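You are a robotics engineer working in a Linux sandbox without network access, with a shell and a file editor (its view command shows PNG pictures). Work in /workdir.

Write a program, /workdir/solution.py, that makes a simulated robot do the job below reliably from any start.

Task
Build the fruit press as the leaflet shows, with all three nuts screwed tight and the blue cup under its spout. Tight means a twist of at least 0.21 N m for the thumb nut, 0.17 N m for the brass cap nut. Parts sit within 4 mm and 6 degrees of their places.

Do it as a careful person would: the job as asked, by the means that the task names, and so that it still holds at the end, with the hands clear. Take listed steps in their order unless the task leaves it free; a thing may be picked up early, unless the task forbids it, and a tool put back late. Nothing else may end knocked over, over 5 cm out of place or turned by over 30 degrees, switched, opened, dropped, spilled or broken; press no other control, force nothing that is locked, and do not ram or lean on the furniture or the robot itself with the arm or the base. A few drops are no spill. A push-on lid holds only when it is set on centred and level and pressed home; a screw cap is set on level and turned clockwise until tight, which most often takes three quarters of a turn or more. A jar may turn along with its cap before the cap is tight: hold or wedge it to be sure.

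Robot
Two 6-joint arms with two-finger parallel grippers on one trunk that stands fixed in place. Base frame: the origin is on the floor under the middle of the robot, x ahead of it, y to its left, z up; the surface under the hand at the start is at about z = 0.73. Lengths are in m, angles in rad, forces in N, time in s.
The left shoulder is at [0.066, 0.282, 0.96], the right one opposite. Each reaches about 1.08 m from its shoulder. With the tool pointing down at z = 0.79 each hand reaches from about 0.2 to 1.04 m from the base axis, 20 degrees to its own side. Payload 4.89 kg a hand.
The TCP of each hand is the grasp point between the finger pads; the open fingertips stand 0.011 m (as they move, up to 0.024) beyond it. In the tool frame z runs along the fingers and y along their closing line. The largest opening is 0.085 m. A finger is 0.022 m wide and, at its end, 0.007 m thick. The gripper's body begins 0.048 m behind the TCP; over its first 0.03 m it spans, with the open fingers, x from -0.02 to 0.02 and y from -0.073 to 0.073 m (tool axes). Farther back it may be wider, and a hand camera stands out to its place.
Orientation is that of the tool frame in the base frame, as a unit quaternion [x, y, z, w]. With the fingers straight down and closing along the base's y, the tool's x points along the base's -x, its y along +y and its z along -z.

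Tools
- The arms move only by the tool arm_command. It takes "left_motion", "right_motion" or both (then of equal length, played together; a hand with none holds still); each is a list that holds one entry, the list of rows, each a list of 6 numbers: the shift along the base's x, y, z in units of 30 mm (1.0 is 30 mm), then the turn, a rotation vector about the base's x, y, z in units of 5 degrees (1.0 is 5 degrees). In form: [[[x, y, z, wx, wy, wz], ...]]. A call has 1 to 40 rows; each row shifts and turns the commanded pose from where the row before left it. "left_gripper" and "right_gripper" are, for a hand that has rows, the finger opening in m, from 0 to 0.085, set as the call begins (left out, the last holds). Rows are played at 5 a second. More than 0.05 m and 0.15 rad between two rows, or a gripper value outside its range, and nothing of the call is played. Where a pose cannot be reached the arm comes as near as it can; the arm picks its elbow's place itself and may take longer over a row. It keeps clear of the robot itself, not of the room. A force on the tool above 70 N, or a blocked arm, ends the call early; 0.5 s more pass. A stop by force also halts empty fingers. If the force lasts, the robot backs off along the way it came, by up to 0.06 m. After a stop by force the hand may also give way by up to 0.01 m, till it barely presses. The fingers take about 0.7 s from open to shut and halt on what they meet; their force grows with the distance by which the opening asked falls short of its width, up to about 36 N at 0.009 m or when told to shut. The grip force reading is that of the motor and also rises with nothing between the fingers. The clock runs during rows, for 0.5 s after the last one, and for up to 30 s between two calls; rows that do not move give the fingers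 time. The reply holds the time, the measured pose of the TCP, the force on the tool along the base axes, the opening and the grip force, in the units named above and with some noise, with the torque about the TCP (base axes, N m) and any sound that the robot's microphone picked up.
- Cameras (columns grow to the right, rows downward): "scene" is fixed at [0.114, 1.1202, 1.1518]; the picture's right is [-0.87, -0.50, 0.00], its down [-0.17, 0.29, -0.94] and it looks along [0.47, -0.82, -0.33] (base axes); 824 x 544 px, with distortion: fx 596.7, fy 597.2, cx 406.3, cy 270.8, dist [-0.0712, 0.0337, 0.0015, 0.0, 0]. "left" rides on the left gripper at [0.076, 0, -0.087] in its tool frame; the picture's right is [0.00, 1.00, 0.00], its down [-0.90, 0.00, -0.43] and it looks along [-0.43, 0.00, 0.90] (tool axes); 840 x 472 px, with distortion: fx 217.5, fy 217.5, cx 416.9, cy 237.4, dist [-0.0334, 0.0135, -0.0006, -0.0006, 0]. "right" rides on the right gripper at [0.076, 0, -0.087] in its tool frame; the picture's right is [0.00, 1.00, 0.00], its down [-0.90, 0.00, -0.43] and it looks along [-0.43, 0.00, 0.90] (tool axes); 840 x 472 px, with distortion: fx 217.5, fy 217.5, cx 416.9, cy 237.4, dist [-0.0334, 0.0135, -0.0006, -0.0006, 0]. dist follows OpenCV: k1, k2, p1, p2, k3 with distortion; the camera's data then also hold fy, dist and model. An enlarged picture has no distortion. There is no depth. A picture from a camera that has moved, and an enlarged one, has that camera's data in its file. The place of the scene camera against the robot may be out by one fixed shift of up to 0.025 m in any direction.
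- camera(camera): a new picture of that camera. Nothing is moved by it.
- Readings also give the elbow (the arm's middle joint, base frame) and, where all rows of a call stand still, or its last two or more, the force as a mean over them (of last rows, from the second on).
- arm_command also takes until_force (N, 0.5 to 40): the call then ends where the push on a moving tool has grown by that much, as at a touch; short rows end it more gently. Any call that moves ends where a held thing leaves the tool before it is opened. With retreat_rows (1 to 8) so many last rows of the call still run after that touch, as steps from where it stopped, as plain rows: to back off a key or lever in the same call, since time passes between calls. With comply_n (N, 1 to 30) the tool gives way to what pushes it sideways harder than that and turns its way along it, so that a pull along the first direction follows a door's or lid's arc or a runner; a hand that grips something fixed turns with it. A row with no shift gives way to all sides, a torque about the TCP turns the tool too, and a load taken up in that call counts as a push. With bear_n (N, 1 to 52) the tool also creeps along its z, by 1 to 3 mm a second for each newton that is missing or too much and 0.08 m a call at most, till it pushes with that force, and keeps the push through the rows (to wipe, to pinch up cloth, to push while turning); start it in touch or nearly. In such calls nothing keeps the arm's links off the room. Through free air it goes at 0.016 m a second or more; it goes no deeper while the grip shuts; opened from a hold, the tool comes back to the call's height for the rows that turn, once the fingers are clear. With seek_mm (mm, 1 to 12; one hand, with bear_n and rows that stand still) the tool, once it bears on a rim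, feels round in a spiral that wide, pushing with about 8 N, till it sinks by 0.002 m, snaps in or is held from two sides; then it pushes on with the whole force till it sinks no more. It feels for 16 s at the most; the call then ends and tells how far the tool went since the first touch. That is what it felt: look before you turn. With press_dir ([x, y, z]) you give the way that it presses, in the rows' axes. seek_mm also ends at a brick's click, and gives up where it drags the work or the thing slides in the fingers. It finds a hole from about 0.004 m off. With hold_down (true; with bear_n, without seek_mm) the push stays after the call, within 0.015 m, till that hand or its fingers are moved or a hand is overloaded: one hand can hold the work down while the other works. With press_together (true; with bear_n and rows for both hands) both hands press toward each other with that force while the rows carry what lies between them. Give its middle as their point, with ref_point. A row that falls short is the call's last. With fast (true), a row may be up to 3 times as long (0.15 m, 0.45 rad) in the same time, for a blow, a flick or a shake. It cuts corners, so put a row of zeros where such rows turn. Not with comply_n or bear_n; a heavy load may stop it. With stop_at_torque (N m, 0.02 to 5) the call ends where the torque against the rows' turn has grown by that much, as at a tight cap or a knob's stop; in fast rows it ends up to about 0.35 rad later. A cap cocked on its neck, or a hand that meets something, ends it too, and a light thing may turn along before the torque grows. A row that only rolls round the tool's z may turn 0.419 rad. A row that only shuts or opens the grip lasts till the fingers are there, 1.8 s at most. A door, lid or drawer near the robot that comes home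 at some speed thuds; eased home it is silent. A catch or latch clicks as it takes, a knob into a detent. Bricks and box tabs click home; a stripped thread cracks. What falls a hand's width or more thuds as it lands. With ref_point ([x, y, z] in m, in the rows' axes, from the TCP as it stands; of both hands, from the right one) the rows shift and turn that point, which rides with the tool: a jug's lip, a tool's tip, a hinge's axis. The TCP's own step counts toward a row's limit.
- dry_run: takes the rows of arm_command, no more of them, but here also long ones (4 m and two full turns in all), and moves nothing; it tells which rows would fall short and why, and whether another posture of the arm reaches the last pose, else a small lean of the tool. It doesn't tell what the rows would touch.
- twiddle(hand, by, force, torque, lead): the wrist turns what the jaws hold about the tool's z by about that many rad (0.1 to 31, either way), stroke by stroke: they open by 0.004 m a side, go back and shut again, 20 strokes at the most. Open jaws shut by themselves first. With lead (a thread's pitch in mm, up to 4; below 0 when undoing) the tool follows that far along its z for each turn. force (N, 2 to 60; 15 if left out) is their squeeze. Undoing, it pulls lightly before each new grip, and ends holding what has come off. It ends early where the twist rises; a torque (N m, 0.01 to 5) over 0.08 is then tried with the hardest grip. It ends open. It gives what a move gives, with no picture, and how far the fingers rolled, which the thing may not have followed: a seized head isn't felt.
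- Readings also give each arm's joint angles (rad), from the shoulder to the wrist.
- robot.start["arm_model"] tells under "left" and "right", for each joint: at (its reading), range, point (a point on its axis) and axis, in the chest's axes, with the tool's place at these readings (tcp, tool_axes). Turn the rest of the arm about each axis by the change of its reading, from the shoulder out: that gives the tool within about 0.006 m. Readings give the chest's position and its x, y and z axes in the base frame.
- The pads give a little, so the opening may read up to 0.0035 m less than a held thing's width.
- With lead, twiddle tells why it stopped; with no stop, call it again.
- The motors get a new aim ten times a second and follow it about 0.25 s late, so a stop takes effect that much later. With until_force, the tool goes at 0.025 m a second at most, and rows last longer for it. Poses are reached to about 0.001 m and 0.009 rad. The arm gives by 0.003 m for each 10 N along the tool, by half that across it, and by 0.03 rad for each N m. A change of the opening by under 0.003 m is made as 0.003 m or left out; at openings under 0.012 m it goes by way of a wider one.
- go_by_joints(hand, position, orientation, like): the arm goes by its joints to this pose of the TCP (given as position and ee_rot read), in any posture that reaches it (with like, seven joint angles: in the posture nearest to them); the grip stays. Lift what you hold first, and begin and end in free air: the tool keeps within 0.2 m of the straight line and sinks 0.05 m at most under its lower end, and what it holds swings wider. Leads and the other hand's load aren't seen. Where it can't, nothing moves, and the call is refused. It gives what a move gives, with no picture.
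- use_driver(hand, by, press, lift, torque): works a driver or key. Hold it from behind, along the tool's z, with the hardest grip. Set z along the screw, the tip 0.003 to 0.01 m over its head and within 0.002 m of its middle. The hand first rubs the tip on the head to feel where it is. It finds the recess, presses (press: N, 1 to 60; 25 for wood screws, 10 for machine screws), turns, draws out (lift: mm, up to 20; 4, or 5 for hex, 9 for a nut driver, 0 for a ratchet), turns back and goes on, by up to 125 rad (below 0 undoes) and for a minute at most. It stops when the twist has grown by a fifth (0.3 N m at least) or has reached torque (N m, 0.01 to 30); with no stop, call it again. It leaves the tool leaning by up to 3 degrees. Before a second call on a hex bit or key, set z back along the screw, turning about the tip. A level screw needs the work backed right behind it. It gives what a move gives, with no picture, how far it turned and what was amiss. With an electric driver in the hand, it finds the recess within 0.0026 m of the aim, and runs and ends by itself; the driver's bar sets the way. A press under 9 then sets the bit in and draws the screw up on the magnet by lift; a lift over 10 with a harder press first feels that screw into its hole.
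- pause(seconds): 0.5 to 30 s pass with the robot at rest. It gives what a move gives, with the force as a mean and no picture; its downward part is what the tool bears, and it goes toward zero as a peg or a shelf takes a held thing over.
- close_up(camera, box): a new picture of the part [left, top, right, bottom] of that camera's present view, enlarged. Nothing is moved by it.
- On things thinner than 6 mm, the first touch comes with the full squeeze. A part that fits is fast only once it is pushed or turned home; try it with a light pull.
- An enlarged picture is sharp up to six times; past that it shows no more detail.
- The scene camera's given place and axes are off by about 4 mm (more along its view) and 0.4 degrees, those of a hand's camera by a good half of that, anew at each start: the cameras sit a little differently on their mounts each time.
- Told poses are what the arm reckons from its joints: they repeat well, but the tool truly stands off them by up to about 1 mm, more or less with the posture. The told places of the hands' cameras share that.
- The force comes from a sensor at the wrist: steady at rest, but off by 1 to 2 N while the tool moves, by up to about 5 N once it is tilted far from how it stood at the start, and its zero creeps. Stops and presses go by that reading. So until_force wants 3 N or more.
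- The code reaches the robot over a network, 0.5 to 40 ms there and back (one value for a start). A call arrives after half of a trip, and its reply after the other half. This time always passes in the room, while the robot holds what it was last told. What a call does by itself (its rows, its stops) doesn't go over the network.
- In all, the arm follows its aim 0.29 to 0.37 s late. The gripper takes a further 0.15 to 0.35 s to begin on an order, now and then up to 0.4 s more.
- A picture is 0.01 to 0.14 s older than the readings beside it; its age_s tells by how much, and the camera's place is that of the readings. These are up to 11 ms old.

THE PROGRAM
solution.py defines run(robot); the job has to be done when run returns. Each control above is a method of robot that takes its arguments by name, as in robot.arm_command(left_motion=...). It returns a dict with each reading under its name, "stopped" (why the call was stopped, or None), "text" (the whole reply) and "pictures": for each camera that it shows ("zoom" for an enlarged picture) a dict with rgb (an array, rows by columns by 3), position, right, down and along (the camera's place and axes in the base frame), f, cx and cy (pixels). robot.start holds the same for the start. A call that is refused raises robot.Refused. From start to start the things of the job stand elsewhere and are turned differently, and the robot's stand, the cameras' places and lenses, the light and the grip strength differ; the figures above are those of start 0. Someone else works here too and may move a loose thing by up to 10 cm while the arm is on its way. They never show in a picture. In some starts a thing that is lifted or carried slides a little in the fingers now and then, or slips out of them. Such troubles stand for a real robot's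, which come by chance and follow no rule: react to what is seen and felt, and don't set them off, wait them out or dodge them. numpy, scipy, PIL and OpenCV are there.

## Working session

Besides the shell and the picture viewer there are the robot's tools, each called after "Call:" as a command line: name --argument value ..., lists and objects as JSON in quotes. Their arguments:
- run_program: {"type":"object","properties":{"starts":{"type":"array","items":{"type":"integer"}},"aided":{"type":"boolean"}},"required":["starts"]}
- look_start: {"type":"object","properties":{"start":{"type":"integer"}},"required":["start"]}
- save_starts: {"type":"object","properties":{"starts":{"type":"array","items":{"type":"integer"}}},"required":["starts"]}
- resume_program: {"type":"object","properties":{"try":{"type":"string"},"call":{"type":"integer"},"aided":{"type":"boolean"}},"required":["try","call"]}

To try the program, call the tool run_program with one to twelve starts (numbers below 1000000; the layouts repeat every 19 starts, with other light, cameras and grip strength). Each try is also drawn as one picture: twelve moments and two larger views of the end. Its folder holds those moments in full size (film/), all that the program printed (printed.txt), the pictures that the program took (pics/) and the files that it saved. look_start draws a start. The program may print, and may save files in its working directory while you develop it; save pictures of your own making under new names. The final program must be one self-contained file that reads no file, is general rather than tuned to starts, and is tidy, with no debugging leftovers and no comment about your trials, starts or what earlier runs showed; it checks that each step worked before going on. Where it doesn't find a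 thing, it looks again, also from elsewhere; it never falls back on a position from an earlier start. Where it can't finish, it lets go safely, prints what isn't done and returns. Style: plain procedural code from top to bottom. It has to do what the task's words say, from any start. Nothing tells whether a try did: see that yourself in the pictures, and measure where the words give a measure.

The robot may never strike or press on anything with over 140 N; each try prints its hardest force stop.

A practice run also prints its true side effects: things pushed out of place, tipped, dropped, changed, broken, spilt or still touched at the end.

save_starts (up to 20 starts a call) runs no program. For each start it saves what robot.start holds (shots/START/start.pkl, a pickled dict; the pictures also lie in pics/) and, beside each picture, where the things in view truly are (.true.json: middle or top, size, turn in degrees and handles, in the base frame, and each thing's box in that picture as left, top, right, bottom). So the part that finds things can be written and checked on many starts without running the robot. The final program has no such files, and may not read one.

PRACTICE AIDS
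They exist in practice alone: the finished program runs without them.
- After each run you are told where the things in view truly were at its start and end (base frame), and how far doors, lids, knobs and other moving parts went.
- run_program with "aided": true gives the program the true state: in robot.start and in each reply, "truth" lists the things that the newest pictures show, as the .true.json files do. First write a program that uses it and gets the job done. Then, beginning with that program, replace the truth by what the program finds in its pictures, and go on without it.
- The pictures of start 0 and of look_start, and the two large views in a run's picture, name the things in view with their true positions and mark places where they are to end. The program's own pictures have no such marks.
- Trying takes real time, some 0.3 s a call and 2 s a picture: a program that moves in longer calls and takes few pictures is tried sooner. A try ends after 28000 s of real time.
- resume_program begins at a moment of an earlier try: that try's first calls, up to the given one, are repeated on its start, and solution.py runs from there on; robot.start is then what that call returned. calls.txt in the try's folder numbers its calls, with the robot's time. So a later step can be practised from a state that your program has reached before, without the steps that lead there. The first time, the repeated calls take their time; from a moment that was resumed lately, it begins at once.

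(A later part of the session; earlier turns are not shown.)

```bash
cd /workdir && wc -l src/* && cat src/00_head.py src/10_geometry.py src/20_parts.py
```

```text
   35 src/00_head.py
  123 src/10_geometry.py
  118 src/20_parts.py
  146 src/30_vision.py
  114 src/35_search.py
  113 src/40_room.py
  169 src/45_motion.py
  124 src/50_find.py
  318 src/55_handle.py
   99 src/57_recover.py
   78 src/60_run.py
 1437 total
"""Builds the fruit press in the leaflet's order, finding every part with the hand cameras.

Poses are 4 x 4 frames in the base frame (m, rad). A part's frame has its origin under its middle; the stand's x runs
along its posts and its -y through the gap for the spout."""
from functools import lru_cache

import cv2
import numpy as np
from numpy.linalg import inv, norm
from scipy.spatial import ConvexHull
from scipy.spatial.transform import Rotation

HANDS = ("left", "right")
SIDE = {"left": 1, "right": -1}
OPEN = 0.085

STATE = {}     # the robot and the table's height
READINGS = {}  # the robot's newest readings
AIM = {}       # hand: the commanded pose
BASE = {}      # hand: where the arm's base axis meets its shoulder's height
LENS = {}      # hand: the camera's wide picture, for its lens data
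BALANCE = {}   # hand: the colour gains that make white things white
CAMERA = {}    # hand: the camera's told pose in the tool frame
MOUNT = {}     # hand: the calibrated correction to that pose
WORLD = {}     # name: pose of each part that is not in a hand
HELD = {}      # hand: (name, pose in the tool frame)
HOME = {}      # name: the pose in which the part last stood on the table or a tray
LOST = {}      # name: the spot near which a part has gone missing
BUILT = {}     # name of each part that is in place: what it sits on


class Setback(Exception):
    """A step did not work out and may be tried again."""


# ---------------------------------------------------------------- frames

def frame(position=(0, 0, 0), yaw=0.0):
    """A level frame at this position, turned by yaw about the vertical."""
    T = np.eye(4)
    T[:2, :2] = [[np.cos(yaw), -np.sin(yaw)], [np.sin(yaw), np.cos(yaw)]]
    T[:3, 3] = position
    return T


def at(x=0.0, y=0.0, z=0.0, degrees=0.0):
    """The same from millimetres and degrees."""
    return frame((x / 1000, y / 1000, z / 1000), np.radians(degrees))


def twist(x):
    """The frame for a shift x[:3] and a rotation vector x[3:6]."""
    T = frame(x[:3])
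    T[:3, :3] = cv2.Rodrigues(np.array(x[3:6], float))[0]
    return T


def shifted(T, dx=0.0, dy=0.0, dz=0.0):
    return frame((dx, dy, dz)) @ T


def apply(T, points):
    return np.asarray(points, float) @ T[:3, :3].T + T[:3, 3]


def yaw_of(T):
    return np.arctan2(T[1, 0] - T[0, 1], T[0, 0] + T[1, 1])


def tilt_of(T):
    return np.arccos(np.clip(T[2, 2], -1, 1))


def turn_between(A, B):
    return Rotation.from_matrix(B[:3, :3] @ A[:3, :3].T).as_rotvec()


def wrap(angle, period=2 * np.pi):
    return (angle + period / 2) % period - period / 2


def apart(A, B):
    """Level distance between two frames."""
    return norm(A[:2, 3] - B[:2, 3])


# ---------------------------------------------------------------- shapes, as unions of convex solids (mm)

def lathe(profile, x=0.0, y=0.0, sides=36, phase=0.0):
    """Corners of a convex solid of revolution; profile lists (radius, height)."""
    a = np.radians(phase) + np.arange(sides) * 2 * np.pi / sides
    return np.vstack([np.c_[x + r * np.cos(a), y + r * np.sin(a), a * 0 + z] for r, z in profile])


def rod(radius, z0, z1, x=0.0, y=0.0, sides=36):
    return lathe([(radius, z0), (radius, z1)], x, y, sides)


def block(x0, x1, y0, y1, z0, z1):
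    return np.array([(x, y, z) for x in (x0, x1) for y in (y0, y1) for z in (z0, z1)], float)


def turned(points, degrees):
    return apply(frame(yaw=np.radians(degrees)), points)


def wall(profile, angles, x=0.0):
    """A ring's segments between these angles; profile is its convex cross-section."""
    section = np.array([(r, 0, z) for r, z in profile], float)
    return [np.vstack([turned(section, a), turned(section, b)]) + (x, 0, 0) for a, b in zip(angles, angles[1:])]


def tube(r0, r1, z0, z1, angles, x=0.0):
    return wall([(r0, z0), (r1, z0), (r1, z1), (r0, z1)], angles, x)


def hull_of(points):
    hull = ConvexHull(points)
    planes = hull.equations[np.unique(hull.equations.round(5), axis=0, return_index=True)[1]]
    middle = (points.min(0) + points.max(0)) / 2
    return hull, (planes, middle, norm(points - middle, axis=1).max())


def shape(solids, spacing, plain=()):
    """Points along the outer edges of the solids; the plain solids hide edges but have none."""
    corners = [np.asarray(s, float) / 1000 for s in list(solids) + list(plain)]
    hulls, bodies = zip(*map(hull_of, corners))
    rows = []
    for k, hull in enumerate(hulls[:len(solids)]):
        normals = hull.equations[:, :3]
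        for i, (triangle, neighbours) in enumerate(zip(hull.simplices, hull.neighbors)):
            for c, j in enumerate(neighbours):
                if j > i and normals[i] @ normals[j] < 0.9999:
                    a, b = corners[k][np.delete(triangle, c)]
                    count = max(1, int(round(norm(b - a) * 1000 / spacing)))
                    rows += [np.r_[a + (b - a) * (m + 0.5) / count, (b - a) / norm(b - a), normals[i], normals[j], k]
                             for m in range(count)]
    rows = np.array(rows).reshape(-1, 13)
    for k, (planes, _, _) in enumerate(bodies):
        rows = rows[(rows[:, 12] == k) | ((rows[:, :3] @ planes[:, :3].T + planes[:, 3]).max(1) > 5e-5)]
    return {"points": rows[:, :3], "tangents": rows[:, 3:6], "n1": rows[:, 6:9], "n2": rows[:, 9:12],
            "bodies": bodies, "solids": corners, "corners": np.vstack(corners)}


def hidden(points, eye, bodies):
    """Which points the convex bodies hide from the eye."""
    rays = eye - points
    out = np.zeros(len(points), bool)
    for planes, middle, radius in bodies:
        t = np.clip(((middle - points) * rays).sum(1) / (rays * rays).sum(1), 0, 1)
        near = np.flatnonzero(~out & (norm(points + t[:, None] * rays - middle, axis=1) < radius))
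        if len(near):
            height = points[near] @ planes[:, :3].T + planes[:, 3]
            slope = rays[near] @ planes[:, :3].T
            t = -height / np.where(np.abs(slope) < 1e-12, 1e-12, slope)
            out[near] = np.where(slope <= -1e-12, t, 0).max(1) < np.where(slope > -1e-12, t, 1).min(1)
    return out


# ---------------------------------------------------------------- the parts

POST_X, POST_TOP, STUD_TOP, PLATE_TOP = 106, 200, 232, 70
PAN_FLOOR, SLOT_FLOOR, SLOT_RADIUS, HOOP_SEAT = 4, 5, 48.6, 77
CUP_OUT = 125
RACK = [(x, y) for y in (-35, 35) for x in range(-112, 113, 56)]
TRAY_TOP = 0.005
STAVE = np.vstack([block(-12, 12, -4.5, 4.5, 2.2, 85.8), block(-10.9, 10.9, -3.4, 3.4, 0, 88)])


def arc(count, start=0, end=360):
    return np.linspace(start, end, count + 1)


def ring_wall(angles):
    return wall([(78.8, PLATE_TOP), (86.2, PLATE_TOP), (86.2, 80), (81.2, 80), (78.8, 77)], angles)


def stand_shape():
    solids = [np.vstack([rod(29.3, 59.6, PLATE_TOP - 0.7, x, y, 24) for x in (-98.3, 98.3) for y in (-60.3, 60.3)])]
    solids += ring_wall(arc(28, -79.2, 259.2))
    for x in (-POST_X, POST_X):
        solids += [rod(12, PLATE_TOP, 77.7, x), rod(8, 77.7, POST_TOP, x), rod(3.9, POST_TOP, 226.5, x, sides=16),
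                   lathe([(3.2, 226.5), (3.2, STUD_TOP - 1), (2.2, STUD_TOP)], x, sides=16)]
    return shape(solids, 5)


def pan_shape():
    solids = wall([(72.8, 0), (77.8, 0), (77.8, 22.3), (75.2, 22.3), (72.8, 19.2)], arc(28, -80.1, 260.1))
    solids += [block(x - 1.35, x + 1.35, -119.6, -73.2, 0, 16) for x in (-10.95, 10.95)]
    lug = [(x, y, z) for x in (-12, 12) for y, z in ((60.6, PAN_FLOOR), (66, PAN_FLOOR), (66, 12.3), (63, 12.3), (60.6, 8))]
    solids += [turned(lug, 72 * k) for k in range(5)]
    return shape(solids, 4, [rod(72.5, 0, PAN_FLOOR), block(-9.6, 9.6, -119.6, -70, 0, PAN_FLOOR)])


def floor_shape():
    k = 1 / np.cos(np.pi / 10)
    solids = wall([(54.5 * k, 0), (59.8 * k, 0), (59.8 * k, 21), (56.5 * k, 21), (54.5 * k, 18)], arc(10))
    solids.append(lathe([(43.7 * k, 0), (43.7 * k, 21.5)], sides=10))
    return shape(solids, 4, [lathe([(57 * k, 0), (57 * k, SLOT_FLOOR)], sides=10)])


def bar_shape():
    solids = [block(-96, 96, -9, 9, 2, 17.6), rod(17.9, 0, 28), rod(7.2, 28, 68.5, sides=24), rod(11, 68.5, 72.5),
              lathe([(7.5, 72.5), (7.5, 86.3), (5.3, 88.2)], sides=4), rod(2.8, 88.2, 100, sides=16)]
    for x in (-POST_X, POST_X):
        solids += tube(4.6, 13.9, 0, 20.3, arc(24), x)
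    return shape(solids, 3)


def wheel_shape():
    ball = lathe([(4.1, 0), (8, 4.4), (8, 11.6), (4.1, 16)], 50, sides=12)
    spoke = rod(4.4, 14, 44, sides=12)[:, ::-1] + (0, 0, 8)
    return shape(tube(8.25, 18.8, 0, 16, arc(4)) + [turned(s, 90 * k) for k in range(4) for s in (ball, spoke)], 3)


def part(model, colour, level, symmetry):
    """level: height (mm) of the outline that is searched for; symmetry: equal turns in a circle, 0 if round."""
    return dict(model, colour=colour, level=level / 1000, symmetry=symmetry)


PARTS = {
    "stand": part(stand_shape(), "red", PLATE_TOP, 2),
    "cup": part(shape(wall([(25, 0), (28.9, 54), (25.7, 54), (22, 0)], arc(36)), 4, [rod(23, 0, 3)]), "blue", 54, 0),
    "pan": part(pan_shape(), "grey", 19.5, 1),
    "floor": part(floor_shape(), "dark", 21, 10),
    "stave": part(shape([STAVE], 2), "wood", 88, 2),
    "rack": part(shape([STAVE + (x, y, 0) for x, y in RACK], 3,
                       [block(x - 15.5, x + 15.5, y - 8, y + 8, 0, 22) for x, y in RACK]), "wood", 88, 2),
    "hoop": part(shape(wall([(60.6, 0), (61.4, 0), (61.4, 20), (45.5, 20), (45.5, 16)], arc(48)), 4), "grey", 20, 0),
    "plunger": part(shape([rod(42.5, 0, 16), lathe([(16, 16), (16, 88), (14, 90)]), rod(11.9, 90, 91)], 4),
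                    "wood", 16, 0),
    "crossbar": part(bar_shape(), "red", 19, 2),
    "thumb nut": part(shape([lathe([(14.7, 6.3), (14.7, 19), (13.1, 21)]), rod(8, 0, 6.3)], 2), "dark", 18, 0),
    "handwheel": part(wheel_shape(), "red or dark", 14, 4),
    "cap nut": part(shape([lathe([(12.2, 0), (12.2, 16.1), (8.55, 20.3)])], 2), "brass", 17, 0),
}
BASKET = dict(shape([turned(STAVE + (0, SLOT_RADIUS, SLOT_FLOOR), 36 * k) for k in range(10)], 4, [rod(62, 0, 21)]),
              symmetry=10)
RING_BACK = shape(ring_wall(arc(4, 66, 114)), 2)
RING_BACK = dict(RING_BACK, **{key: RING_BACK[key][np.abs(RING_BACK["points"][:, 0]) < 0.012]
                               for key in ("points", "tangents", "n1", "n2")})
FIXTURES = {"holder": shape([block(-15.5, 15.5, -8, 8, 0, 22)], 4),
            "leaflet": shape([], 1, [block(0.37 * z, 200, -240, 240, 0, z + 15) for z in range(0, 280, 15)])}


def kind_of(name):
    return name.rstrip(" 0123456789")


def model_of(name):
    return FIXTURES.get(kind_of(name)) or PARTS[kind_of(name)]


def scenery(*without):
    return [(model_of(name), T) for name, T in WORLD.items() if name not in without]


def fingertip(width):
    """How far the fingertips stand beyond the TCP at this opening."""
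    return np.sqrt(0.05715 ** 2 - (width / 2 - 0.0052) ** 2) - 0.0330


@lru_cache(None)
def hand_shape(width_mm):
    """The gripper with its camera, in the tool frame."""
    half, tip = width_mm / 2, fingertip(width_mm / 1000) * 1000
    elbow = 64 + half * 0.28
    finger = [block(-11, 11, half, half + 7, tip - 38, tip), block(-11, 11, half + 6, half + 13, tip - 42, tip - 6),
              np.vstack([block(-19, 19, half, half + 29, tip - 52, tip - 41), block(-19, 19, 5, elbow, -98, tip - 85)])]
    body = np.vstack([block(-19, 19, -18, 18, -60, -48), block(-19, 19, -42, 42, -105, -78)])
    return shape([], 1, finger + [f * (1, -1, 1) for f in finger] + [body, rod(39, -200, -97, sides=12),
                                                                   block(-54, -30, -25, 25, -128, -81)])


CAMERA_BODY = shape([], 1, [block(59, 100, -25, 25, -118, -78)])
```

```bash
cd /workdir && cat src/30_vision.py src/35_search.py
```

```text
# ---------------------------------------------------------------- fitting shapes to pictures

NUDGES = [twist(1e-5 * axis) for axis in np.eye(6)]


def camera_of(view):
    return view["told"] @ MOUNT[view["hand"]]


def pixels(view, camera, points):
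    q = (points - camera[:3, 3]) @ camera[:3, :3]
    depth = np.maximum(q[..., 2], 1e-3)
    x, y = q[..., 0] / depth, q[..., 1] / depth
    if "dist" in view:
        k1, k2, p1, p2 = view["dist"][:4]
        r2 = np.minimum(x * x + y * y, 6.0)
        gain = 1 + k1 * r2 + k2 * r2 * r2
        x, y = x * gain + 2 * p1 * x * y + p2 * (r2 + 2 * x * x), y * gain + p1 * (r2 + 2 * y * y) + 2 * p2 * x * y
    return np.stack([view["cx"] + view["f"] * x, view["cy"] + view.get("fy", view["f"]) * y], -1)


def visible_edges(view, model, T, others):
    """Indices of the model's edge points that this view should show."""
    camera = camera_of(view)
    eye = apply(inv(T), camera[:3, 3])
    P, n1, n2 = model["points"], model["n1"], model["n2"]
    rays = (eye - P) / norm(eye - P, axis=1)[:, None]
    f1, f2 = (rays * n1).sum(1), (rays * n2).sum(1)
    drawn = (f1 * f2 < 0) | ((f1 > 0) & (f2 > 0) & ((n1 * n2).sum(1) < 0.85))
    drawn &= np.abs((rays * model["tangents"]).sum(1)) < 0.95
    drawn &= apply(T, P)[:, 2] > STATE["table"] + TRAY_TOP + 0.003
    uv = pixels(view, camera, apply(T, P))
    rows, columns = view["rgb"].shape[:2]
    index = np.flatnonzero(drawn & (uv > 5).all(1) & (uv < (columns - 6, rows - 6)).all(1))
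    lifted = P[index] + 1e-4 * (n1 + n2)[index]
    keep = ~hidden(lifted, eye, model["bodies"])
    for other, W in list(others) + view["fingers"]:
        keep[keep] = ~hidden(apply(inv(W) @ T, lifted[keep]), apply(inv(W), camera[:3, 3]), other["bodies"])
    return index[keep]


def edge_candidates(view, uv, normals, step):
    """The strongest colour edges along each normal: their offsets in pixels and their weights."""
    blur = round(max(0.8, 0.6 * step) * 2) / 2
    if blur not in view["blurred"]:
        view["blurred"][blur] = cv2.GaussianBlur(view["rgb"].astype(np.float32), (0, 0), blur)
    offsets = np.arange(-15, 16) * step
    profile = 0
    for side in (-2.0, 0.0, 2.0):
        line = uv[:, None] + offsets[None, :, None] * normals[:, None] + side * (normals[:, ::-1] * (1, -1))[:, None]
        profile = profile + cv2.remap(view["blurred"][blur], line.astype(np.float32), None, cv2.INTER_LINEAR,
                                      borderMode=cv2.BORDER_REPLICATE) / 3
    change = profile[:, 2:] - profile[:, :-2]
    slope = norm(change - 0.5 * change.mean(2, keepdims=True), axis=2) / (profile[:, 1:-1].mean(2) + 60)
    before, here, after = slope[:, :-2], slope[:, 1:-1], slope[:, 2:]
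    peaks = np.where((here > before) & (here >= after), here, 0)
    exact = offsets[2:-2] + step * 0.5 * (after - before) / np.maximum(2 * here - before - after, 1e-9)
    best = np.argsort(-peaks, axis=1)[:, :4]
    strength = np.take_along_axis(peaks, best, 1)
    weights = strength ** 3 / (strength ** 3 + 0.03 ** 3) * np.sqrt(strength / (strength[:, :1] + 1e-9))
    return np.where(strength > 0, np.take_along_axis(exact, best, 1), 0), weights


def measure_edges(view, points, tangents, reach):
    """Looks for edges within reach (m) across these world points."""
    camera = camera_of(view)
    uv = pixels(view, camera, points)
    along = pixels(view, camera, points + 1e-4 * tangents) - uv
    normals = along[:, ::-1] * (1, -1) / (norm(along, axis=1)[:, None] + 1e-12)
    scale = view["f"] / np.median((points - camera[:3, 3]) @ camera[:3, 2])
    step = max(0.6, reach * scale / 12)
    return (uv, normals, step, scale) + edge_candidates(view, uv, normals, step)


def solve_edges(jacobian, offsets, weights, widths, prior, x):
    """The step that lays the most points on edges, each point choosing softly among its candidates."""
    dx = np.zeros(len(x))
    for shrink in (1.0, 1.0, 0.7, 0.7, 0.5, 0.5, 0.35, 0.35):
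        width = np.maximum(widths * shrink, 0.9)[:, None]
        w = weights * np.exp(-0.5 * ((offsets - (jacobian @ dx)[:, None]) / width) ** 2)
        w = w / (w.sum(1, keepdims=True) + 0.25) / width ** 2
        H = (jacobian * w.sum(1)[:, None]).T @ jacobian + np.diag(prior ** -2.0)
        dx = np.linalg.solve(H, jacobian.T @ (w * offsets).sum(1) - x / prior ** 2)
    return dx


def fit_all(views, things, slack, reaches, others=(), mount=None, pivot=np.eye(4)):
    """Adjusts the poses of things, a list of (model, pose), and with mount that hand's camera too.

    slack gives how far a pose may move along and about the axes of pivot, a frame in the thing's own.
    Returns the poses and their scores."""
    count = 6 * len(things)
    prior = np.maximum(np.r_[np.tile(slack, len(things)), [0.002] * 3 + [0.004] * 3], 1e-7)
    x = np.zeros(count + 6)
    first_mount = MOUNT[mount] if mount else None
    poses = [T for _, T in things]
    for reach in reaches:
        blocks = []
        for view in views:
            camera = camera_of(view)
            for k, (model, _) in enumerate(things):
                T = poses[k]
                rest = [(m, W) for j, ((m, _), W) in enumerate(zip(things, poses)) if j != k]
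                index = visible_edges(view, model, T, list(others) + rest)
                if len(index) < 6:
                    continue
                P = model["points"][index]
                uv, normals, step, _, offsets, weights = measure_edges(
                    view, apply(T, P), model["tangents"][index] @ T[:3, :3].T, reach)
                J = np.zeros((len(P), len(x)))
                for i, nudge in enumerate(NUDGES):
                    if slack[i]:
                        moved = apply(T @ pivot @ nudge @ inv(pivot), P)
                        J[:, 6 * k + i] = ((pixels(view, camera, moved) - uv) * normals).sum(1) / 1e-5
                    if mount:
                        J[:, count + i] = ((pixels(view, camera @ nudge, apply(T, P)) - uv) * normals).sum(1) / 1e-5
                blocks.append((J, offsets, weights, np.full(len(P), 5 * step if step > 0.6 else 2.0)))
        if not blocks:
            return poses, [0.0] * len(things)
        x += solve_edges(*map(np.concatenate, zip(*blocks)), prior, x)
        poses = [T @ pivot @ twist(x[6 * k:6 * k + 6]) @ inv(pivot) for k, (_, T) in enumerate(things)]
        if mount:
            MOUNT[mount] = first_mount @ twist(x[count:])
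    placed = [(model, T) for (model, _), T in zip(things, poses)]
    return poses, [score(views, *placed[k], list(others) + placed[:k] + placed[k + 1:]) for k in range(len(placed))]


def fit(views, model, T, slack, reaches, others=(), pivot=np.eye(4)):
    slack = np.multiply(slack, [1, 1, 1, 1, 1, model["symmetry"] > 0])
    poses, scores = fit_all(views, [(model, T)], slack, reaches, others, pivot=pivot)
    return poses[0], scores[0]


def score(views, model, T, others=()):
    """The share of the model's visible edge points that lie on an edge in the pictures."""
    hits = [np.zeros(0)]
    for view in views:
        index = visible_edges(view, model, T, others)
        if len(index) >= 6:
            _, _, _, scale, offsets, weights = measure_edges(
                view, apply(T, model["points"][index]), model["tangents"][index] @ T[:3, :3].T, 0)
            hits.append((weights * np.exp(-0.5 * (offsets / max(1.0, 0.0003 * scale)) ** 2)).max(1))
    hits = np.concatenate(hits)
    return hits.sum() / (len(hits) + 5)


# ---------------------------------------------------------------- searching pictures for parts

def coloured(rgb, colour):
    """How well each pixel has this colour, from 0 to 1."""
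    r, g, b = np.moveaxis(np.log(rgb + 6.0), -1, 0)
    warm, yellow = r - g, g - b

    def above(value, limit, softness):
        return np.clip((value - limit) / softness + 0.5, 0, 1)

    grey = above(0.27, np.abs(warm), 0.1) * above(0.3, np.abs(yellow), 0.1)
    dark = grey * above(np.log(0.6 * np.percentile(rgb.max(-1), 90) + 6), np.maximum(r, b), 0.25)
    red = above(warm, 0.62, 0.15)
    return {"red": red, "dark": dark, "red or dark": np.maximum(red, dark), "grey": grey * (1 - 0.7 * dark),
            "blue": above(b - r, 0.45, 0.2), "brass": above(yellow - warm, 0.36, 0.16),
            "wood": above(r - b, 0.35, 0.15) * (1 - red)}[colour]


def top_view(view, middle, z, radius, cell):
    """The picture as it would lie on the level z; rows run along y and columns along x."""
    steps = np.arange(-int(radius / cell), int(radius / cell) + 1) * cell
    x, y = np.meshgrid(middle[0] + steps, middle[1] + steps)
    uv = pixels(view, camera_of(view), np.stack([x, y, x * 0 + z], -1)).astype(np.float32)
    rgb = cv2.remap(cv2.GaussianBlur(view["rgb"].astype(np.float32), (0, 0), 0.7), uv, None, cv2.INTER_LINEAR,
                    borderMode=cv2.BORDER_REPLICATE)
    return rgb * BALANCE[view["hand"]], x, y, (uv > 0).all(-1) & (uv < view["rgb"].shape[1::-1]).all(-1)


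def edge_field(rgb):
    """Edge directions as doubled angles, with a strength that saturates."""
    smooth = cv2.GaussianBlur(rgb, (0, 0), 0.8)
    gx, gy = (cv2.Sobel(smooth, -1, dx, 1 - dx) / (8 * smooth.mean(2, keepdims=True) + 480) for dx in (1, 0))
    c, s = (gx * gx - gy * gy).sum(2), 2 * (gx * gy).sum(2)
    strength = np.hypot(c, s) + 0.025 ** 2
    return c / strength, s / strength


def outline_template(model, rest, level, yaw, cell):
    """The outline and the filled section of a part at this level, as correlation kernels."""
    T = frame(yaw=yaw) @ rest
    P, t = apply(T, model["points"]), model["tangents"] @ T[:3, :3].T
    upward = (model["n1"] + model["n2"]) @ T[2, :3] > -0.01
    keep = (np.abs(P[:, 2] - level) < 0.0045) & (np.abs(t[:, 2]) < 0.3) & upward
    half = int(np.abs(P[keep, :2]).max() / cell) + 3
    column, row = (np.round(P[keep, :2] / cell).astype(int) + half).T
    angle = 2 * np.arctan2(t[keep, 0], -t[keep, 1])
    kernels = np.zeros((3, 2 * half + 1, 2 * half + 1), np.float32)
    np.add.at(kernels[0], (row, column), np.cos(angle) / keep.sum())
    np.add.at(kernels[1], (row, column), np.sin(angle) / keep.sum())
    for corners in model["solids"]:
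        Q = apply(T, corners)
        if abs(Q[:, 2].max() - level) < 0.0045:
            cv2.fillConvexPoly(kernels[2], cv2.convexHull(np.round(Q[:, :2] / cell).astype(np.int32) + half), 1)
    kernels[2] /= kernels[2].sum()
    return kernels


def search(view, model, middle, radius, foot, count, rest=np.eye(4), level=None, symmetry=None):
    """The likeliest poses of a part that rests on the height foot, within radius of middle."""
    level = model["level"] if level is None else level
    symmetry = model["symmetry"] if symmetry is None else symmetry
    size = norm(apply(rest, model["corners"])[:, :2], axis=1).max()
    cell = 0.001 if size < 0.03 else 0.0015 if size < 0.07 else 0.002
    rgb, x, y, seen = top_view(view, middle, foot + level, radius + size, cell)
    fields = [f * seen for f in edge_field(rgb) + (coloured(rgb, model["colour"]).astype(np.float32),)]
    turns = int(2 * np.pi / symmetry * size / cell / 2.5) + 1 if symmetry else 1
    best, best_yaw = np.full(x.shape, -1.0), np.zeros(x.shape)
    for yaw in np.arange(turns) * 2 * np.pi / max(symmetry, 1) / turns:
        c, s, fill = (cv2.filter2D(f, -1, k, borderType=cv2.BORDER_CONSTANT)
                      for f, k in zip(fields, outline_template(model, rest, level, yaw, cell)))
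        value = (c + s + 0.2) * np.clip(fill / 0.7, 0, 1)
        best_yaw[value > best] = yaw
        best = np.maximum(best, value)
    best[np.hypot(x - middle[0], y - middle[1]) > radius] = -1
    found = []
    while len(found) < count and best.max() > 0.3:
        peak = np.unravel_index(best.argmax(), best.shape)
        found.append((frame((x[peak], y[peak], foot), best_yaw[peak]) @ rest, best[peak]))
        best[np.hypot(x - x[peak], y - y[peak]) < max(0.012, size / 4)] = -1
    return found


def likeliest(views, model, T, moves, others, cell=0.001):
    """The pose T @ move whose edges lie best on those in the pictures, blurred to this cell size."""
    poses = T @ np.array(moves)
    turn = poses[:, :3, :3].transpose(0, 2, 1)
    value = np.zeros(len(poses))
    for view in views:
        camera = camera_of(view)
        index = visible_edges(view, model, T, others)
        index = index[::len(index) // 300 + 1]
        if len(index) >= 6:
            points = model["points"][index] @ turn + poses[:, None, :3, 3]
            uv = pixels(view, camera, points)
            along = pixels(view, camera, points + 1e-4 * model["tangents"][index] @ turn) - uv
            angle = 2 * np.arctan2(along[..., 0], -along[..., 1])
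            zoom = min(1, norm(points[0].mean(0) - camera[:3, 3]) / view["f"] / cell)
            small = cv2.resize(view["rgb"].astype(np.float32), None, fx=zoom, fy=zoom, interpolation=cv2.INTER_AREA)
            c, s = (cv2.remap(field, ((uv + 0.5) * zoom - 0.5).astype(np.float32), None, cv2.INTER_LINEAR)
                    for field in edge_field(small))
            value += (c * np.cos(angle) + s * np.sin(angle)).sum(1)
    return poses[value.argmax()] if value.any() else T


def turns(count):
    return [frame(yaw=2 * np.pi * k / count) for k in range(count)]


def nearby(model):
    """Level moves of up to 12 mm and 16 degrees."""
    steps = np.arange(-12, 13, 2)
    angles = {0: [0], 1: range(-16, 17, 2)}.get(model["symmetry"], range(-6, 7, 2))
    return [at(x, y, 0, a) for x in steps for y in steps for a in angles]
```

```bash
cd /workdir && cat src/40_room.py src/45_motion.py src/50_find.py
```

```text
# ---------------------------------------------------------------- room for the arms

DOWN = np.diag([-1.0, 1.0, -1.0, 1.0])
MAP_CELL, MAP_CORNER, MAP_SIZE = 0.002, np.array([0.0, -0.8]), (600, 900)
UPPER_ARM, FOREARM, LINK_RADIUS = 0.425, 0.392, 0.055
BALL = LINK_RADIUS / 1000 * lathe([(1000 * np.sin(a), -1000 * np.cos(a)) for a in (0.15, 0.4, 0.7, 1.0, 1.5)], sides=13)


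def cells(points):
    """Rows and columns of these points on the maps."""
    column, row = np.clip(np.round((points[:, :2] - MAP_CORNER) / MAP_CELL), 0, np.subtract(MAP_SIZE, 1)).T
    return row.astype(np.int32), column.astype(np.int32)


def disc(radius):
    return cv2.getStructuringElement(cv2.MORPH_ELLIPSE, (2 * round(radius / MAP_CELL) + 1,) * 2)


def height_map(margin, *without):
    """The top of everything that is known to stand on the table, widened by margin."""
    heights = np.full(MAP_SIZE[::-1], STATE["table"], np.float32)
    solids = [apply(T, solid) for model, T in scenery(*without) for solid in model["solids"]]
    for corners in sorted(solids, key=lambda c: c[:, 2].max()):
        cv2.fillConvexPoly(heights, cv2.convexHull(np.c_[cells(corners)[::-1]]), float(corners[:, 2].max()))
    return cv2.dilate(heights, disc(margin))


@lru_cache(None)
def hand_points(width_mm):
    """Points all over the surface of the gripper and its camera, in the tool frame."""
    points = []
    for model in (hand_shape(width_mm), CAMERA_BODY):
        for corners, (planes, _, _) in zip(model["solids"], model["bodies"]):
            axes = [np.linspace(a, b, int((b - a) / 0.005) + 2) for a, b in zip(corners.min(0), corners.max(0))]
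            grid = np.stack(np.meshgrid(*axes), -1).reshape(-1, 3)
            depth = -(grid @ planes[:, :3].T + planes[:, 3]).max(1)
            points += [corners, grid[(depth > -1e-6) & (depth < 0.003)]]
    return np.vstack(points)


def heading(hand, point):
    """The direction of the arm's plane while its wrist is over this point."""
    d = point[:2] - BASE[hand][:2]
    return np.arctan2(d[1], d[0]) + SIDE[hand] * np.arcsin(min(1, 0.134 / norm(d)))


def posture(hand, T):
    """The tool's lean (a rotation vector) and roll, both against the arm's heading."""
    M = frame(yaw=-heading(hand, T[:3, 3] - 0.242 * T[:3, 2])) @ T @ DOWN
    return turn_between(frame(yaw=yaw_of(M)), M), yaw_of(M)


def arm_points(hand, T):
    """Points on the underside of wrist and forearm, or None if the pose is out of reach."""
    centre = T[:3, 3] - 0.242 * T[:3, 2]
    ahead, left, up = frame(yaw=heading(hand, centre))[:3, :3].T
    axis = np.cross(T[:3, 2], left)
    inner = centre - 0.1 * axis / norm(axis)
    outer = inner + 0.127 * SIDE[hand] * left
    r, h = (outer - BASE[hand]) @ ahead, (outer - BASE[hand]) @ up
    span = np.hypot(r, h)
    lean, roll = posture(hand, T)
    if not 0.16 < span < UPPER_ARM + FOREARM - 0.008 or abs(roll) > 2.9 - norm(lean) / 2:
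        return None
    if any(norm((T[:3, 3] - base)[:2]) < (0.23 if side == hand else 0.34) for side, base in BASE.items()):
        return None
    rise = np.arctan2(h, r) + np.arccos((UPPER_ARM ** 2 + span ** 2 - FOREARM ** 2) / (2 * UPPER_ARM * span))
    elbow = BASE[hand] + UPPER_ARM * (np.cos(rise) * ahead + np.sin(rise) * up)
    line = np.vstack([np.linspace(centre, inner, 8), np.linspace(inner, outer, 10), np.linspace(outer, elbow, 28)])
    return (line[:, None] + BALL).reshape(-1, 3)


def headroom(hand, T, width, heights, load=None):
    """The least height of arm, hand and load (name, pose in the tool) over the map; -inf if out of reach."""
    arm = arm_points(hand, T)
    if arm is None:
        return -np.inf
    points = [arm, apply(T, hand_points(round(width * 1000)))]
    if load:
        points.append(apply(T @ load[1], np.vstack([model_of(load[0])[key] for key in ("points", "corners")])))
    points = np.vstack(points)
    return (points[:, 2] - heights[cells(points)]).min()


def poses_between(hand, start, goal):
    """Poses along the straight line, with the roll kept inside the wrist's range."""
    (lean0, roll0), (lean1, roll1) = posture(hand, start), posture(hand, goal)
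    wrist0, wrist1 = (T[:3, 3] - 0.242 * T[:3, 2] for T in (start, goal))
    turn = abs(roll1 - roll0 + heading(hand, wrist1) - heading(hand, wrist0)) + norm(lean1 - lean0)
    count = int(max(apart(start, goal) / 0.035, turn / 0.125)) + 1
    return [frame(start[:3, 3] + s * (goal - start)[:3, 3], heading(hand, wrist0 + s * (wrist1 - wrist0)))
            @ twist(np.r_[0, 0, 0, lean0 + s * (lean1 - lean0)]) @ frame(yaw=roll0 + s * (roll1 - roll0)) @ DOWN
            for s in np.linspace(0, 1, count + 1)]


def route(hand, start, goal, width, load=None):
    """Poses that rise from start, pass over everything and end straight above goal; None if there are none."""
    line = poses_between(hand, start, goal)
    for margin, above in ((0.024, 0.025), (0.018, 0.015)):
        heights = height_map(margin)
        lifts = np.zeros(len(line))
        for _ in range(2):
            lifts += [np.clip(above - headroom(hand, shifted(T, dz=dz), width, heights, load), 0, 1)
                      for T, dz in zip(line, lifts)]
        z = lifts + [T[2, 3] for T in line]
        z = np.minimum(np.maximum.accumulate(z), np.maximum.accumulate(z[::-1])[::-1])
        z = np.maximum(z, np.maximum(np.r_[z[1:], 0], np.r_[0, z[:-1]]))
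        poses = [shifted(T, dz=height - T[2, 3]) for T, height in zip(line, z)]
        if all(arm_points(hand, T) is not None for T in poses):
            return poses
    return None


# ---------------------------------------------------------------- moving and looking

STILL = [0.0] * 6


def call(control, **arguments):
    reply = getattr(STATE["robot"], control)(**arguments)
    READINGS.update(reply)
    return reply


def tool(hand):
    T = frame(READINGS[hand + "_position"])
    T[:3, :3] = Rotation.from_quat(READINGS[hand + "_ee_rot"]).as_matrix()
    return T


def opening(hand):
    return float(np.clip(READINGS[hand + "_width"], 0, OPEN))


def squeezed(name):
    """The opening that is asked for to hold this part; the thin cup gets less than the full squeeze."""
    return 0.052 if name == "cup" else 0.0


def pointing_down(hand, position, roll=0.0):
    return frame(position, heading(hand, np.array(position)) + roll) @ DOWN


def rows_between(start, goal, pace):
    shift, turn = (goal - start)[:3, 3], turn_between(start, goal)
    count = int(max(norm(shift) / pace, norm(turn) / 0.145)) + 1
    return [[float(v) for v in np.r_[shift / 0.03, turn / np.radians(5)] / count]] * count


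def play(hand, rows, width=None, **options):
    """Plays the rows, keeps track of the commanded pose, and returns the reason if they were stopped."""
    if width is not None:
        options[hand + "_gripper"] = float(width)
    for k in range(0, len(rows), 40):
        stopped = call("arm_command", **{hand + "_motion": [rows[k:k + 40]]}, **options)["stopped"]
        steps = np.array(rows[k:k + 40]) * np.repeat([0.03, np.radians(5)], 3)
        if stopped:
            way = steps[:, :3].sum(0)
            steps *= (tool(hand) - AIM[hand])[:3, 3] @ way / max(way @ way, 1e-9)
        for step in steps:
            AIM[hand] = frame(AIM[hand][:3, 3]) @ twist(step) @ frame(-AIM[hand][:3, 3]) @ AIM[hand]
        free = norm(READINGS[hand + "_wrist_force"]) < 6
        if norm((tool(hand) - AIM[hand])[:3, 3]) > 0.002 or norm(turn_between(tool(hand), AIM[hand])) > 0.02:
            AIM[hand] = tool(hand) if stopped or free else AIM[hand]
        elif free and not stopped and steps.any():
            AIM[hand][:3, 3] += (tool(hand) - AIM[hand])[:3, 3] / 2
        if hand in HELD and ("left the tool" in (stopped or "") or opening(hand) < squeezed(HELD[hand][0]) + 0.0008):
            name, hold = HELD.pop(hand)
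            LOST[name] = (tool(hand) @ hold)[:2, 3]
            raise Setback(f"the {kind_of(name)} is not in the fingers any more")
        if stopped:
            return stopped
    return None


def glide(hand, goal, pace=0.02, width=None, **options):
    """Goes straight to the goal, by at most pace a row."""
    return play(hand, rows_between(AIM[hand], goal, pace) + [STILL] * (1 + ("until_force" in options)), width, **options)


def rise(hand, height, pace=0.02):
    return glide(hand, shifted(AIM[hand], dz=height), pace)


def set_fingers(hand, width):
    play(hand, [STILL] * 2, width)


def travel(hand, goal, width=None):
    """Goes over everything to the goal, where the fingers have this opening."""
    if width is not None and width < opening(hand) - 0.002:
        set_fingers(hand, width)
    start = AIM[hand]
    poses = route(hand, start, goal, opening(hand), HELD.get(hand))
    if poses is None:
        raise Setback(f"the {hand} arm has no way there")
    rows = rows_between(start, poses[0], 0.035) + [STILL] * int(poses[0][2, 3] > start[2, 3] + 0.02)
    for a, b in zip(poses, poses[1:]):
        rows += rows_between(a, b, 0.048)
    rows += [STILL] * int(poses[-1][2, 3] > goal[2, 3] + 0.02) + rows_between(poses[-1], goal, 0.035) + [STILL] * 2
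    stopped = play(hand, rows)
    if not stopped and norm((tool(hand) - goal)[:3, 3]) > 0.002:
        stopped = glide(hand, goal)
    if stopped or norm((tool(hand) - goal)[:3, 3]) > 0.006:
        raise Setback(f"the {hand} arm was held up on its way")
    if width is not None and width > opening(hand) + 0.002:
        set_fingers(hand, width)


def park(hand):
    home = pointing_down(hand, BASE[hand] + (0.34, 0.24 * SIDE[hand], 0.18))
    if apart(tool(hand), home) > 0.02:
        travel(hand, home)


def take_turn(hand):
    """Gets the other arm out of this one's way."""
    park(HANDS[hand == "left"])


def as_view(hand, picture):
    told = frame(picture["position"])
    told[:3, :3] = Rotation.from_matrix(np.c_[picture["right"], picture["down"], picture["along"]]).as_matrix()
    fingers = [(hand_shape(round(opening(hand) * 1000)), tool(hand))]
    return dict(picture, told=told, hand=hand, blurred={}, fingers=fingers)


def look(hand, points):
    """A picture by the hand's camera, enlarged round these points."""
    size = np.array(LENS[hand]["rgb"].shape[1::-1], float)
    uv = pixels(LENS[hand], tool(hand) @ CAMERA[hand] @ MOUNT[hand], points)
    low, high = np.clip(uv.min(0) - 10, 0, size), np.clip(uv.max(0) + 10, 0, size)
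    half = size * np.clip(((high - low) / size).max(), 1 / 6, 1) / 2
    middle = np.clip((low + high) / 2, half, size - half)
    box = [int(round(v)) for v in np.r_[middle - half, middle + half]]
    return as_view(hand, call("close_up", camera=hand, box=box)["pictures"]["zoom"])


def look_at(hand, name, T):
    return look(hand, apply(T, model_of(name)["corners"]))


def around(point, radius, height=0.0):
    return point + rod(radius, 0, height, sides=12)


def look_over(hand, spot, radius, height=0.33, roll=None):
    """A picture of the table within radius of the spot, from as nearly above it as the arm gets."""
    take_turn(hand)
    heights = height_map(0.015)
    toward_base = (BASE[hand][:2] - spot) / norm(BASE[hand][:2] - spot)
    for back in np.arange(0, 0.25, 0.04):
        for lift in (0, 0.05, 0.1, 0.15):
            eye = np.r_[spot + back * toward_base, STATE["table"] + height + lift]
            T = frame(eye, 0 if roll is None else heading(hand, eye) + roll) @ frame((0.045, 0, 0)) @ DOWN
            if headroom(hand, T, OPEN, heights, HELD.get(hand)) > 0.015:
                travel(hand, T, None if hand in HELD else OPEN)
                return look(hand, around(np.r_[spot, STATE["table"]], radius, 0.06))
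    raise Setback("a place is out of the arm's sight")


def feel_down(hand, depth, force=4.0):
    """Lowers the hand gently by up to depth and tells whether it touched."""
    return bool(glide(hand, shifted(AIM[hand], dz=-depth), 0.002, until_force=force))


def begin(robot):
    for record in (STATE, READINGS, WORLD, HELD, HOME, LOST, BUILT):
        record.clear()
    STATE.update(robot=robot, table=0.73)
    READINGS.update(robot.start)
    for hand in HANDS:
        AIM[hand] = tool(hand)
        BASE[hand] = np.add(robot.start["chest position"], robot.start["arm_model"][hand]["point"][0])
        LENS[hand] = as_view(hand, robot.start["pictures"][hand])
        CAMERA[hand] = inv(tool(hand)) @ LENS[hand]["told"]
        MOUNT[hand] = np.eye(4)
        colours = LENS[hand]["rgb"].reshape(-1, 3)
        white = np.median(colours[colours[:, 2] >= np.percentile(colours[:, 2], 92)], 0)
        BALANCE[hand] = (white.mean() / white).astype(np.float32)


# ---------------------------------------------------------------- finding the parts

ROUGH = (0.006, 0.006, 0, 0, 0, 0.1)
UPRIGHT = (0.004, 0.004, 0.003, 0, 0, 0.08)
FREE = (0.004, 0.004, 0.003, 0.05, 0.05, 0.08)
FAR, NEAR = (0.008, 0.005, 0.003, 0.0015, 0.0008, 0.0005), (0.003, 0.0015, 0.0008, 0.0005)
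SURE, FOUND, LIKELY = 0.45, 0.35, 0.2
STATIONS = [(x, y) for x in (0, 0.18, -0.14) for y in (0.3, 0, -0.3, 0.5, -0.5)]


def hand_near(spot):
    return min(HANDS, key=lambda hand: norm(spot - BASE[hand][:2]))


def vacant(name, T):
    """Whether a part at this pose would stand clear of all the known ones."""
    corners = apply(T, model_of(name)["corners"])
    points = (corners + corners.mean(0)) / 2
    heights = height_map(0, name, "stand", "leaflet")
    return (heights[cells(points)] > points[:, 2] + 0.003).mean() < 0.3


def sighting(view, name, spot, radius):
    """How convincing the best match for the part in this view is, and its pose."""
    model, others = model_of(name), scenery(name)
    best = (0.0, None)
    foot = STATE["table"] + (0 if name == "stand" else TRAY_TOP)
    for T, value in search(view, model, spot, radius, foot, 3 if model["symmetry"] == 1 else 6):
        if value * 0.85 > best[0] and vacant(name, T):
            T = likeliest([view], model, T, nearby(model), others)
            if model["symmetry"] == 1:
                T = likeliest([view], model, T, turns(180), others)
            T, quality = fit([view], model, T, ROUGH, (0.005, 0.003, 0.0015, 0.001), others)
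            shown = len(visible_edges(view, model, T, others)) / (len(visible_edges(view, model, T, ())) + 1e-6)
            if value * quality * shown > best[0] and vacant(name, T):
                best = (value * quality * shown, T)
    return best


def find(name, spots, seen=()):
    """Looks for a part in the views already taken, then from above one spot after the other."""
    WORLD.pop(name, None)
    best = (0.0, None)
    for k, (view, spot) in enumerate(list(seen) + [(None, spot) for spot in spots]):
        if best[0] > SURE or (best[0] > LIKELY and k >= max(len(seen), 2)):
            break
        try:
            view = view or look_over(hand_near(spot), spot, 0.19, roll=0.6 * (-1) ** k)
        except Setback:
            continue
        best = max(best, sighting(view, name, spot, 0.24), key=lambda match: match[0])
    if best[0] < LIKELY:
        raise Setback(f"the {kind_of(name)} is nowhere to be seen")
    WORLD[name] = best[1]


def stations():
    return [WORLD["stand"][:2, 3] + offset for offset in STATIONS]


def calibrate(hand, name, spots):
    """Views a level thing from above the spots with the wrist rolled, and fits the camera's mount to it."""
    take_turn(hand)
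    model = model_of(name)
    for _ in range(3):
        groups = []
        for spot, roll in spots:
            point = apply(WORLD[name], np.divide(spot, 1000))
            travel(hand, pointing_down(hand, point + (0, 0, 0.06), roll), 0.06)
            groups.append([look(hand, around(point - (0, 0, 0.05), 0.014, 0.05)), look_at(hand, name, WORLD[name])])
        MOUNT[hand] = np.eye(4)
        start = frame(np.r_[WORLD[name][:2, 3], STATE["table"] + TRAY_TOP * (name != "stand")], yaw_of(WORLD[name]))
        views = sum(groups, [])
        (T,), _ = fit_all(views, [(model, start)], (0.01, 0.01, 0, 0, 0, 0.05), FAR, mount=hand)
        if min(score(group, model, T) for group in groups) > 0.4:
            WORLD[name] = T
            return views
        MOUNT[hand] = np.eye(4)
        find(name, [WORLD[name][:2, 3]])
    raise Setback(f"the {hand} camera could not be calibrated")


def find_stand():
    """Finds the stand, feels its height, calibrates the left camera on it and tells which side has the gap."""
    middle = np.array([0.55, 0.15])
    value, T = max((sighting(LENS[hand], "stand", middle, 0.4) for hand in HANDS), key=lambda match: match[0])
    if value > SURE:
        WORLD["stand"] = T
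    else:
        find("stand", [middle + offset for offset in STATIONS])
    take_turn("left")
    across = wrap(yaw_of(WORLD["stand"]) + np.pi / 2, np.pi)
    travel("left", frame(apply(WORLD["stand"], (0, 0, PLATE_TOP / 1000 + 0.045)), across) @ DOWN, 0)
    if not feel_down("left", 0.05):
        raise Setback("the stand's plate was not felt")
    STATE["table"] = tool("left")[2, 3] - fingertip(0) - PLATE_TOP / 1000
    STATE["squeeze"] = 1.22 * READINGS["left_gripper_force"]
    rise("left", 0.02)
    views = calibrate("left", "stand", [((x, 0, STUD_TOP), roll) for x, roll in (
        (POST_X, -2.3), (POST_X, -0.7), (POST_X, 0.9), (-POST_X, 2.3), (-POST_X, 0))])
    WORLD["stand"] = max((WORLD["stand"] @ frame(yaw=a) for a in (0, np.pi)), key=lambda T: score(views, RING_BACK, T))


def survey():
    """Finds every part, and calibrates the right camera on the staves."""
    find_stand()
    left, middle, right = stations()[:3]
    seen = [(look_over("left", spot, 0.19), spot) for spot in (middle, left)][::-1]
    seen.append((look_over("right", right, 0.19), right))
    for name in ("cup", "floor", "hoop", "pan", "plunger"):
        find(name, stations(), seen)
    behind = max(apply(WORLD[name], model_of(name)["corners"])[:, 0].max() for name in WORLD if name != "stand")
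    WORLD["leaflet"] = frame((behind + 0.04, left[1], STATE["table"]))
    for name in ("rack", "crossbar"):
        find(name, stations(), seen[::-1])
    calibrate("right", "rack", [((0, 35, 88), -2.2), ((0, 35, 88), 0), ((0, -35, 88), 2.2), ((56, -35, 88), 0.8)])
    rack = WORLD.pop("rack")
    for k, (x, y) in enumerate(RACK):
        WORLD[f"stave {k}"] = WORLD[f"holder {k}"] = rack @ frame((x / 1000, y / 1000, 0))
    for name in ("crossbar", "handwheel", "cap nut", "thumb nut 0", "thumb nut 1"):
        find(name, stations(), seen[::-1])
    HOME.update((name, T) for name, T in WORLD.items() if name != "leaflet")
```

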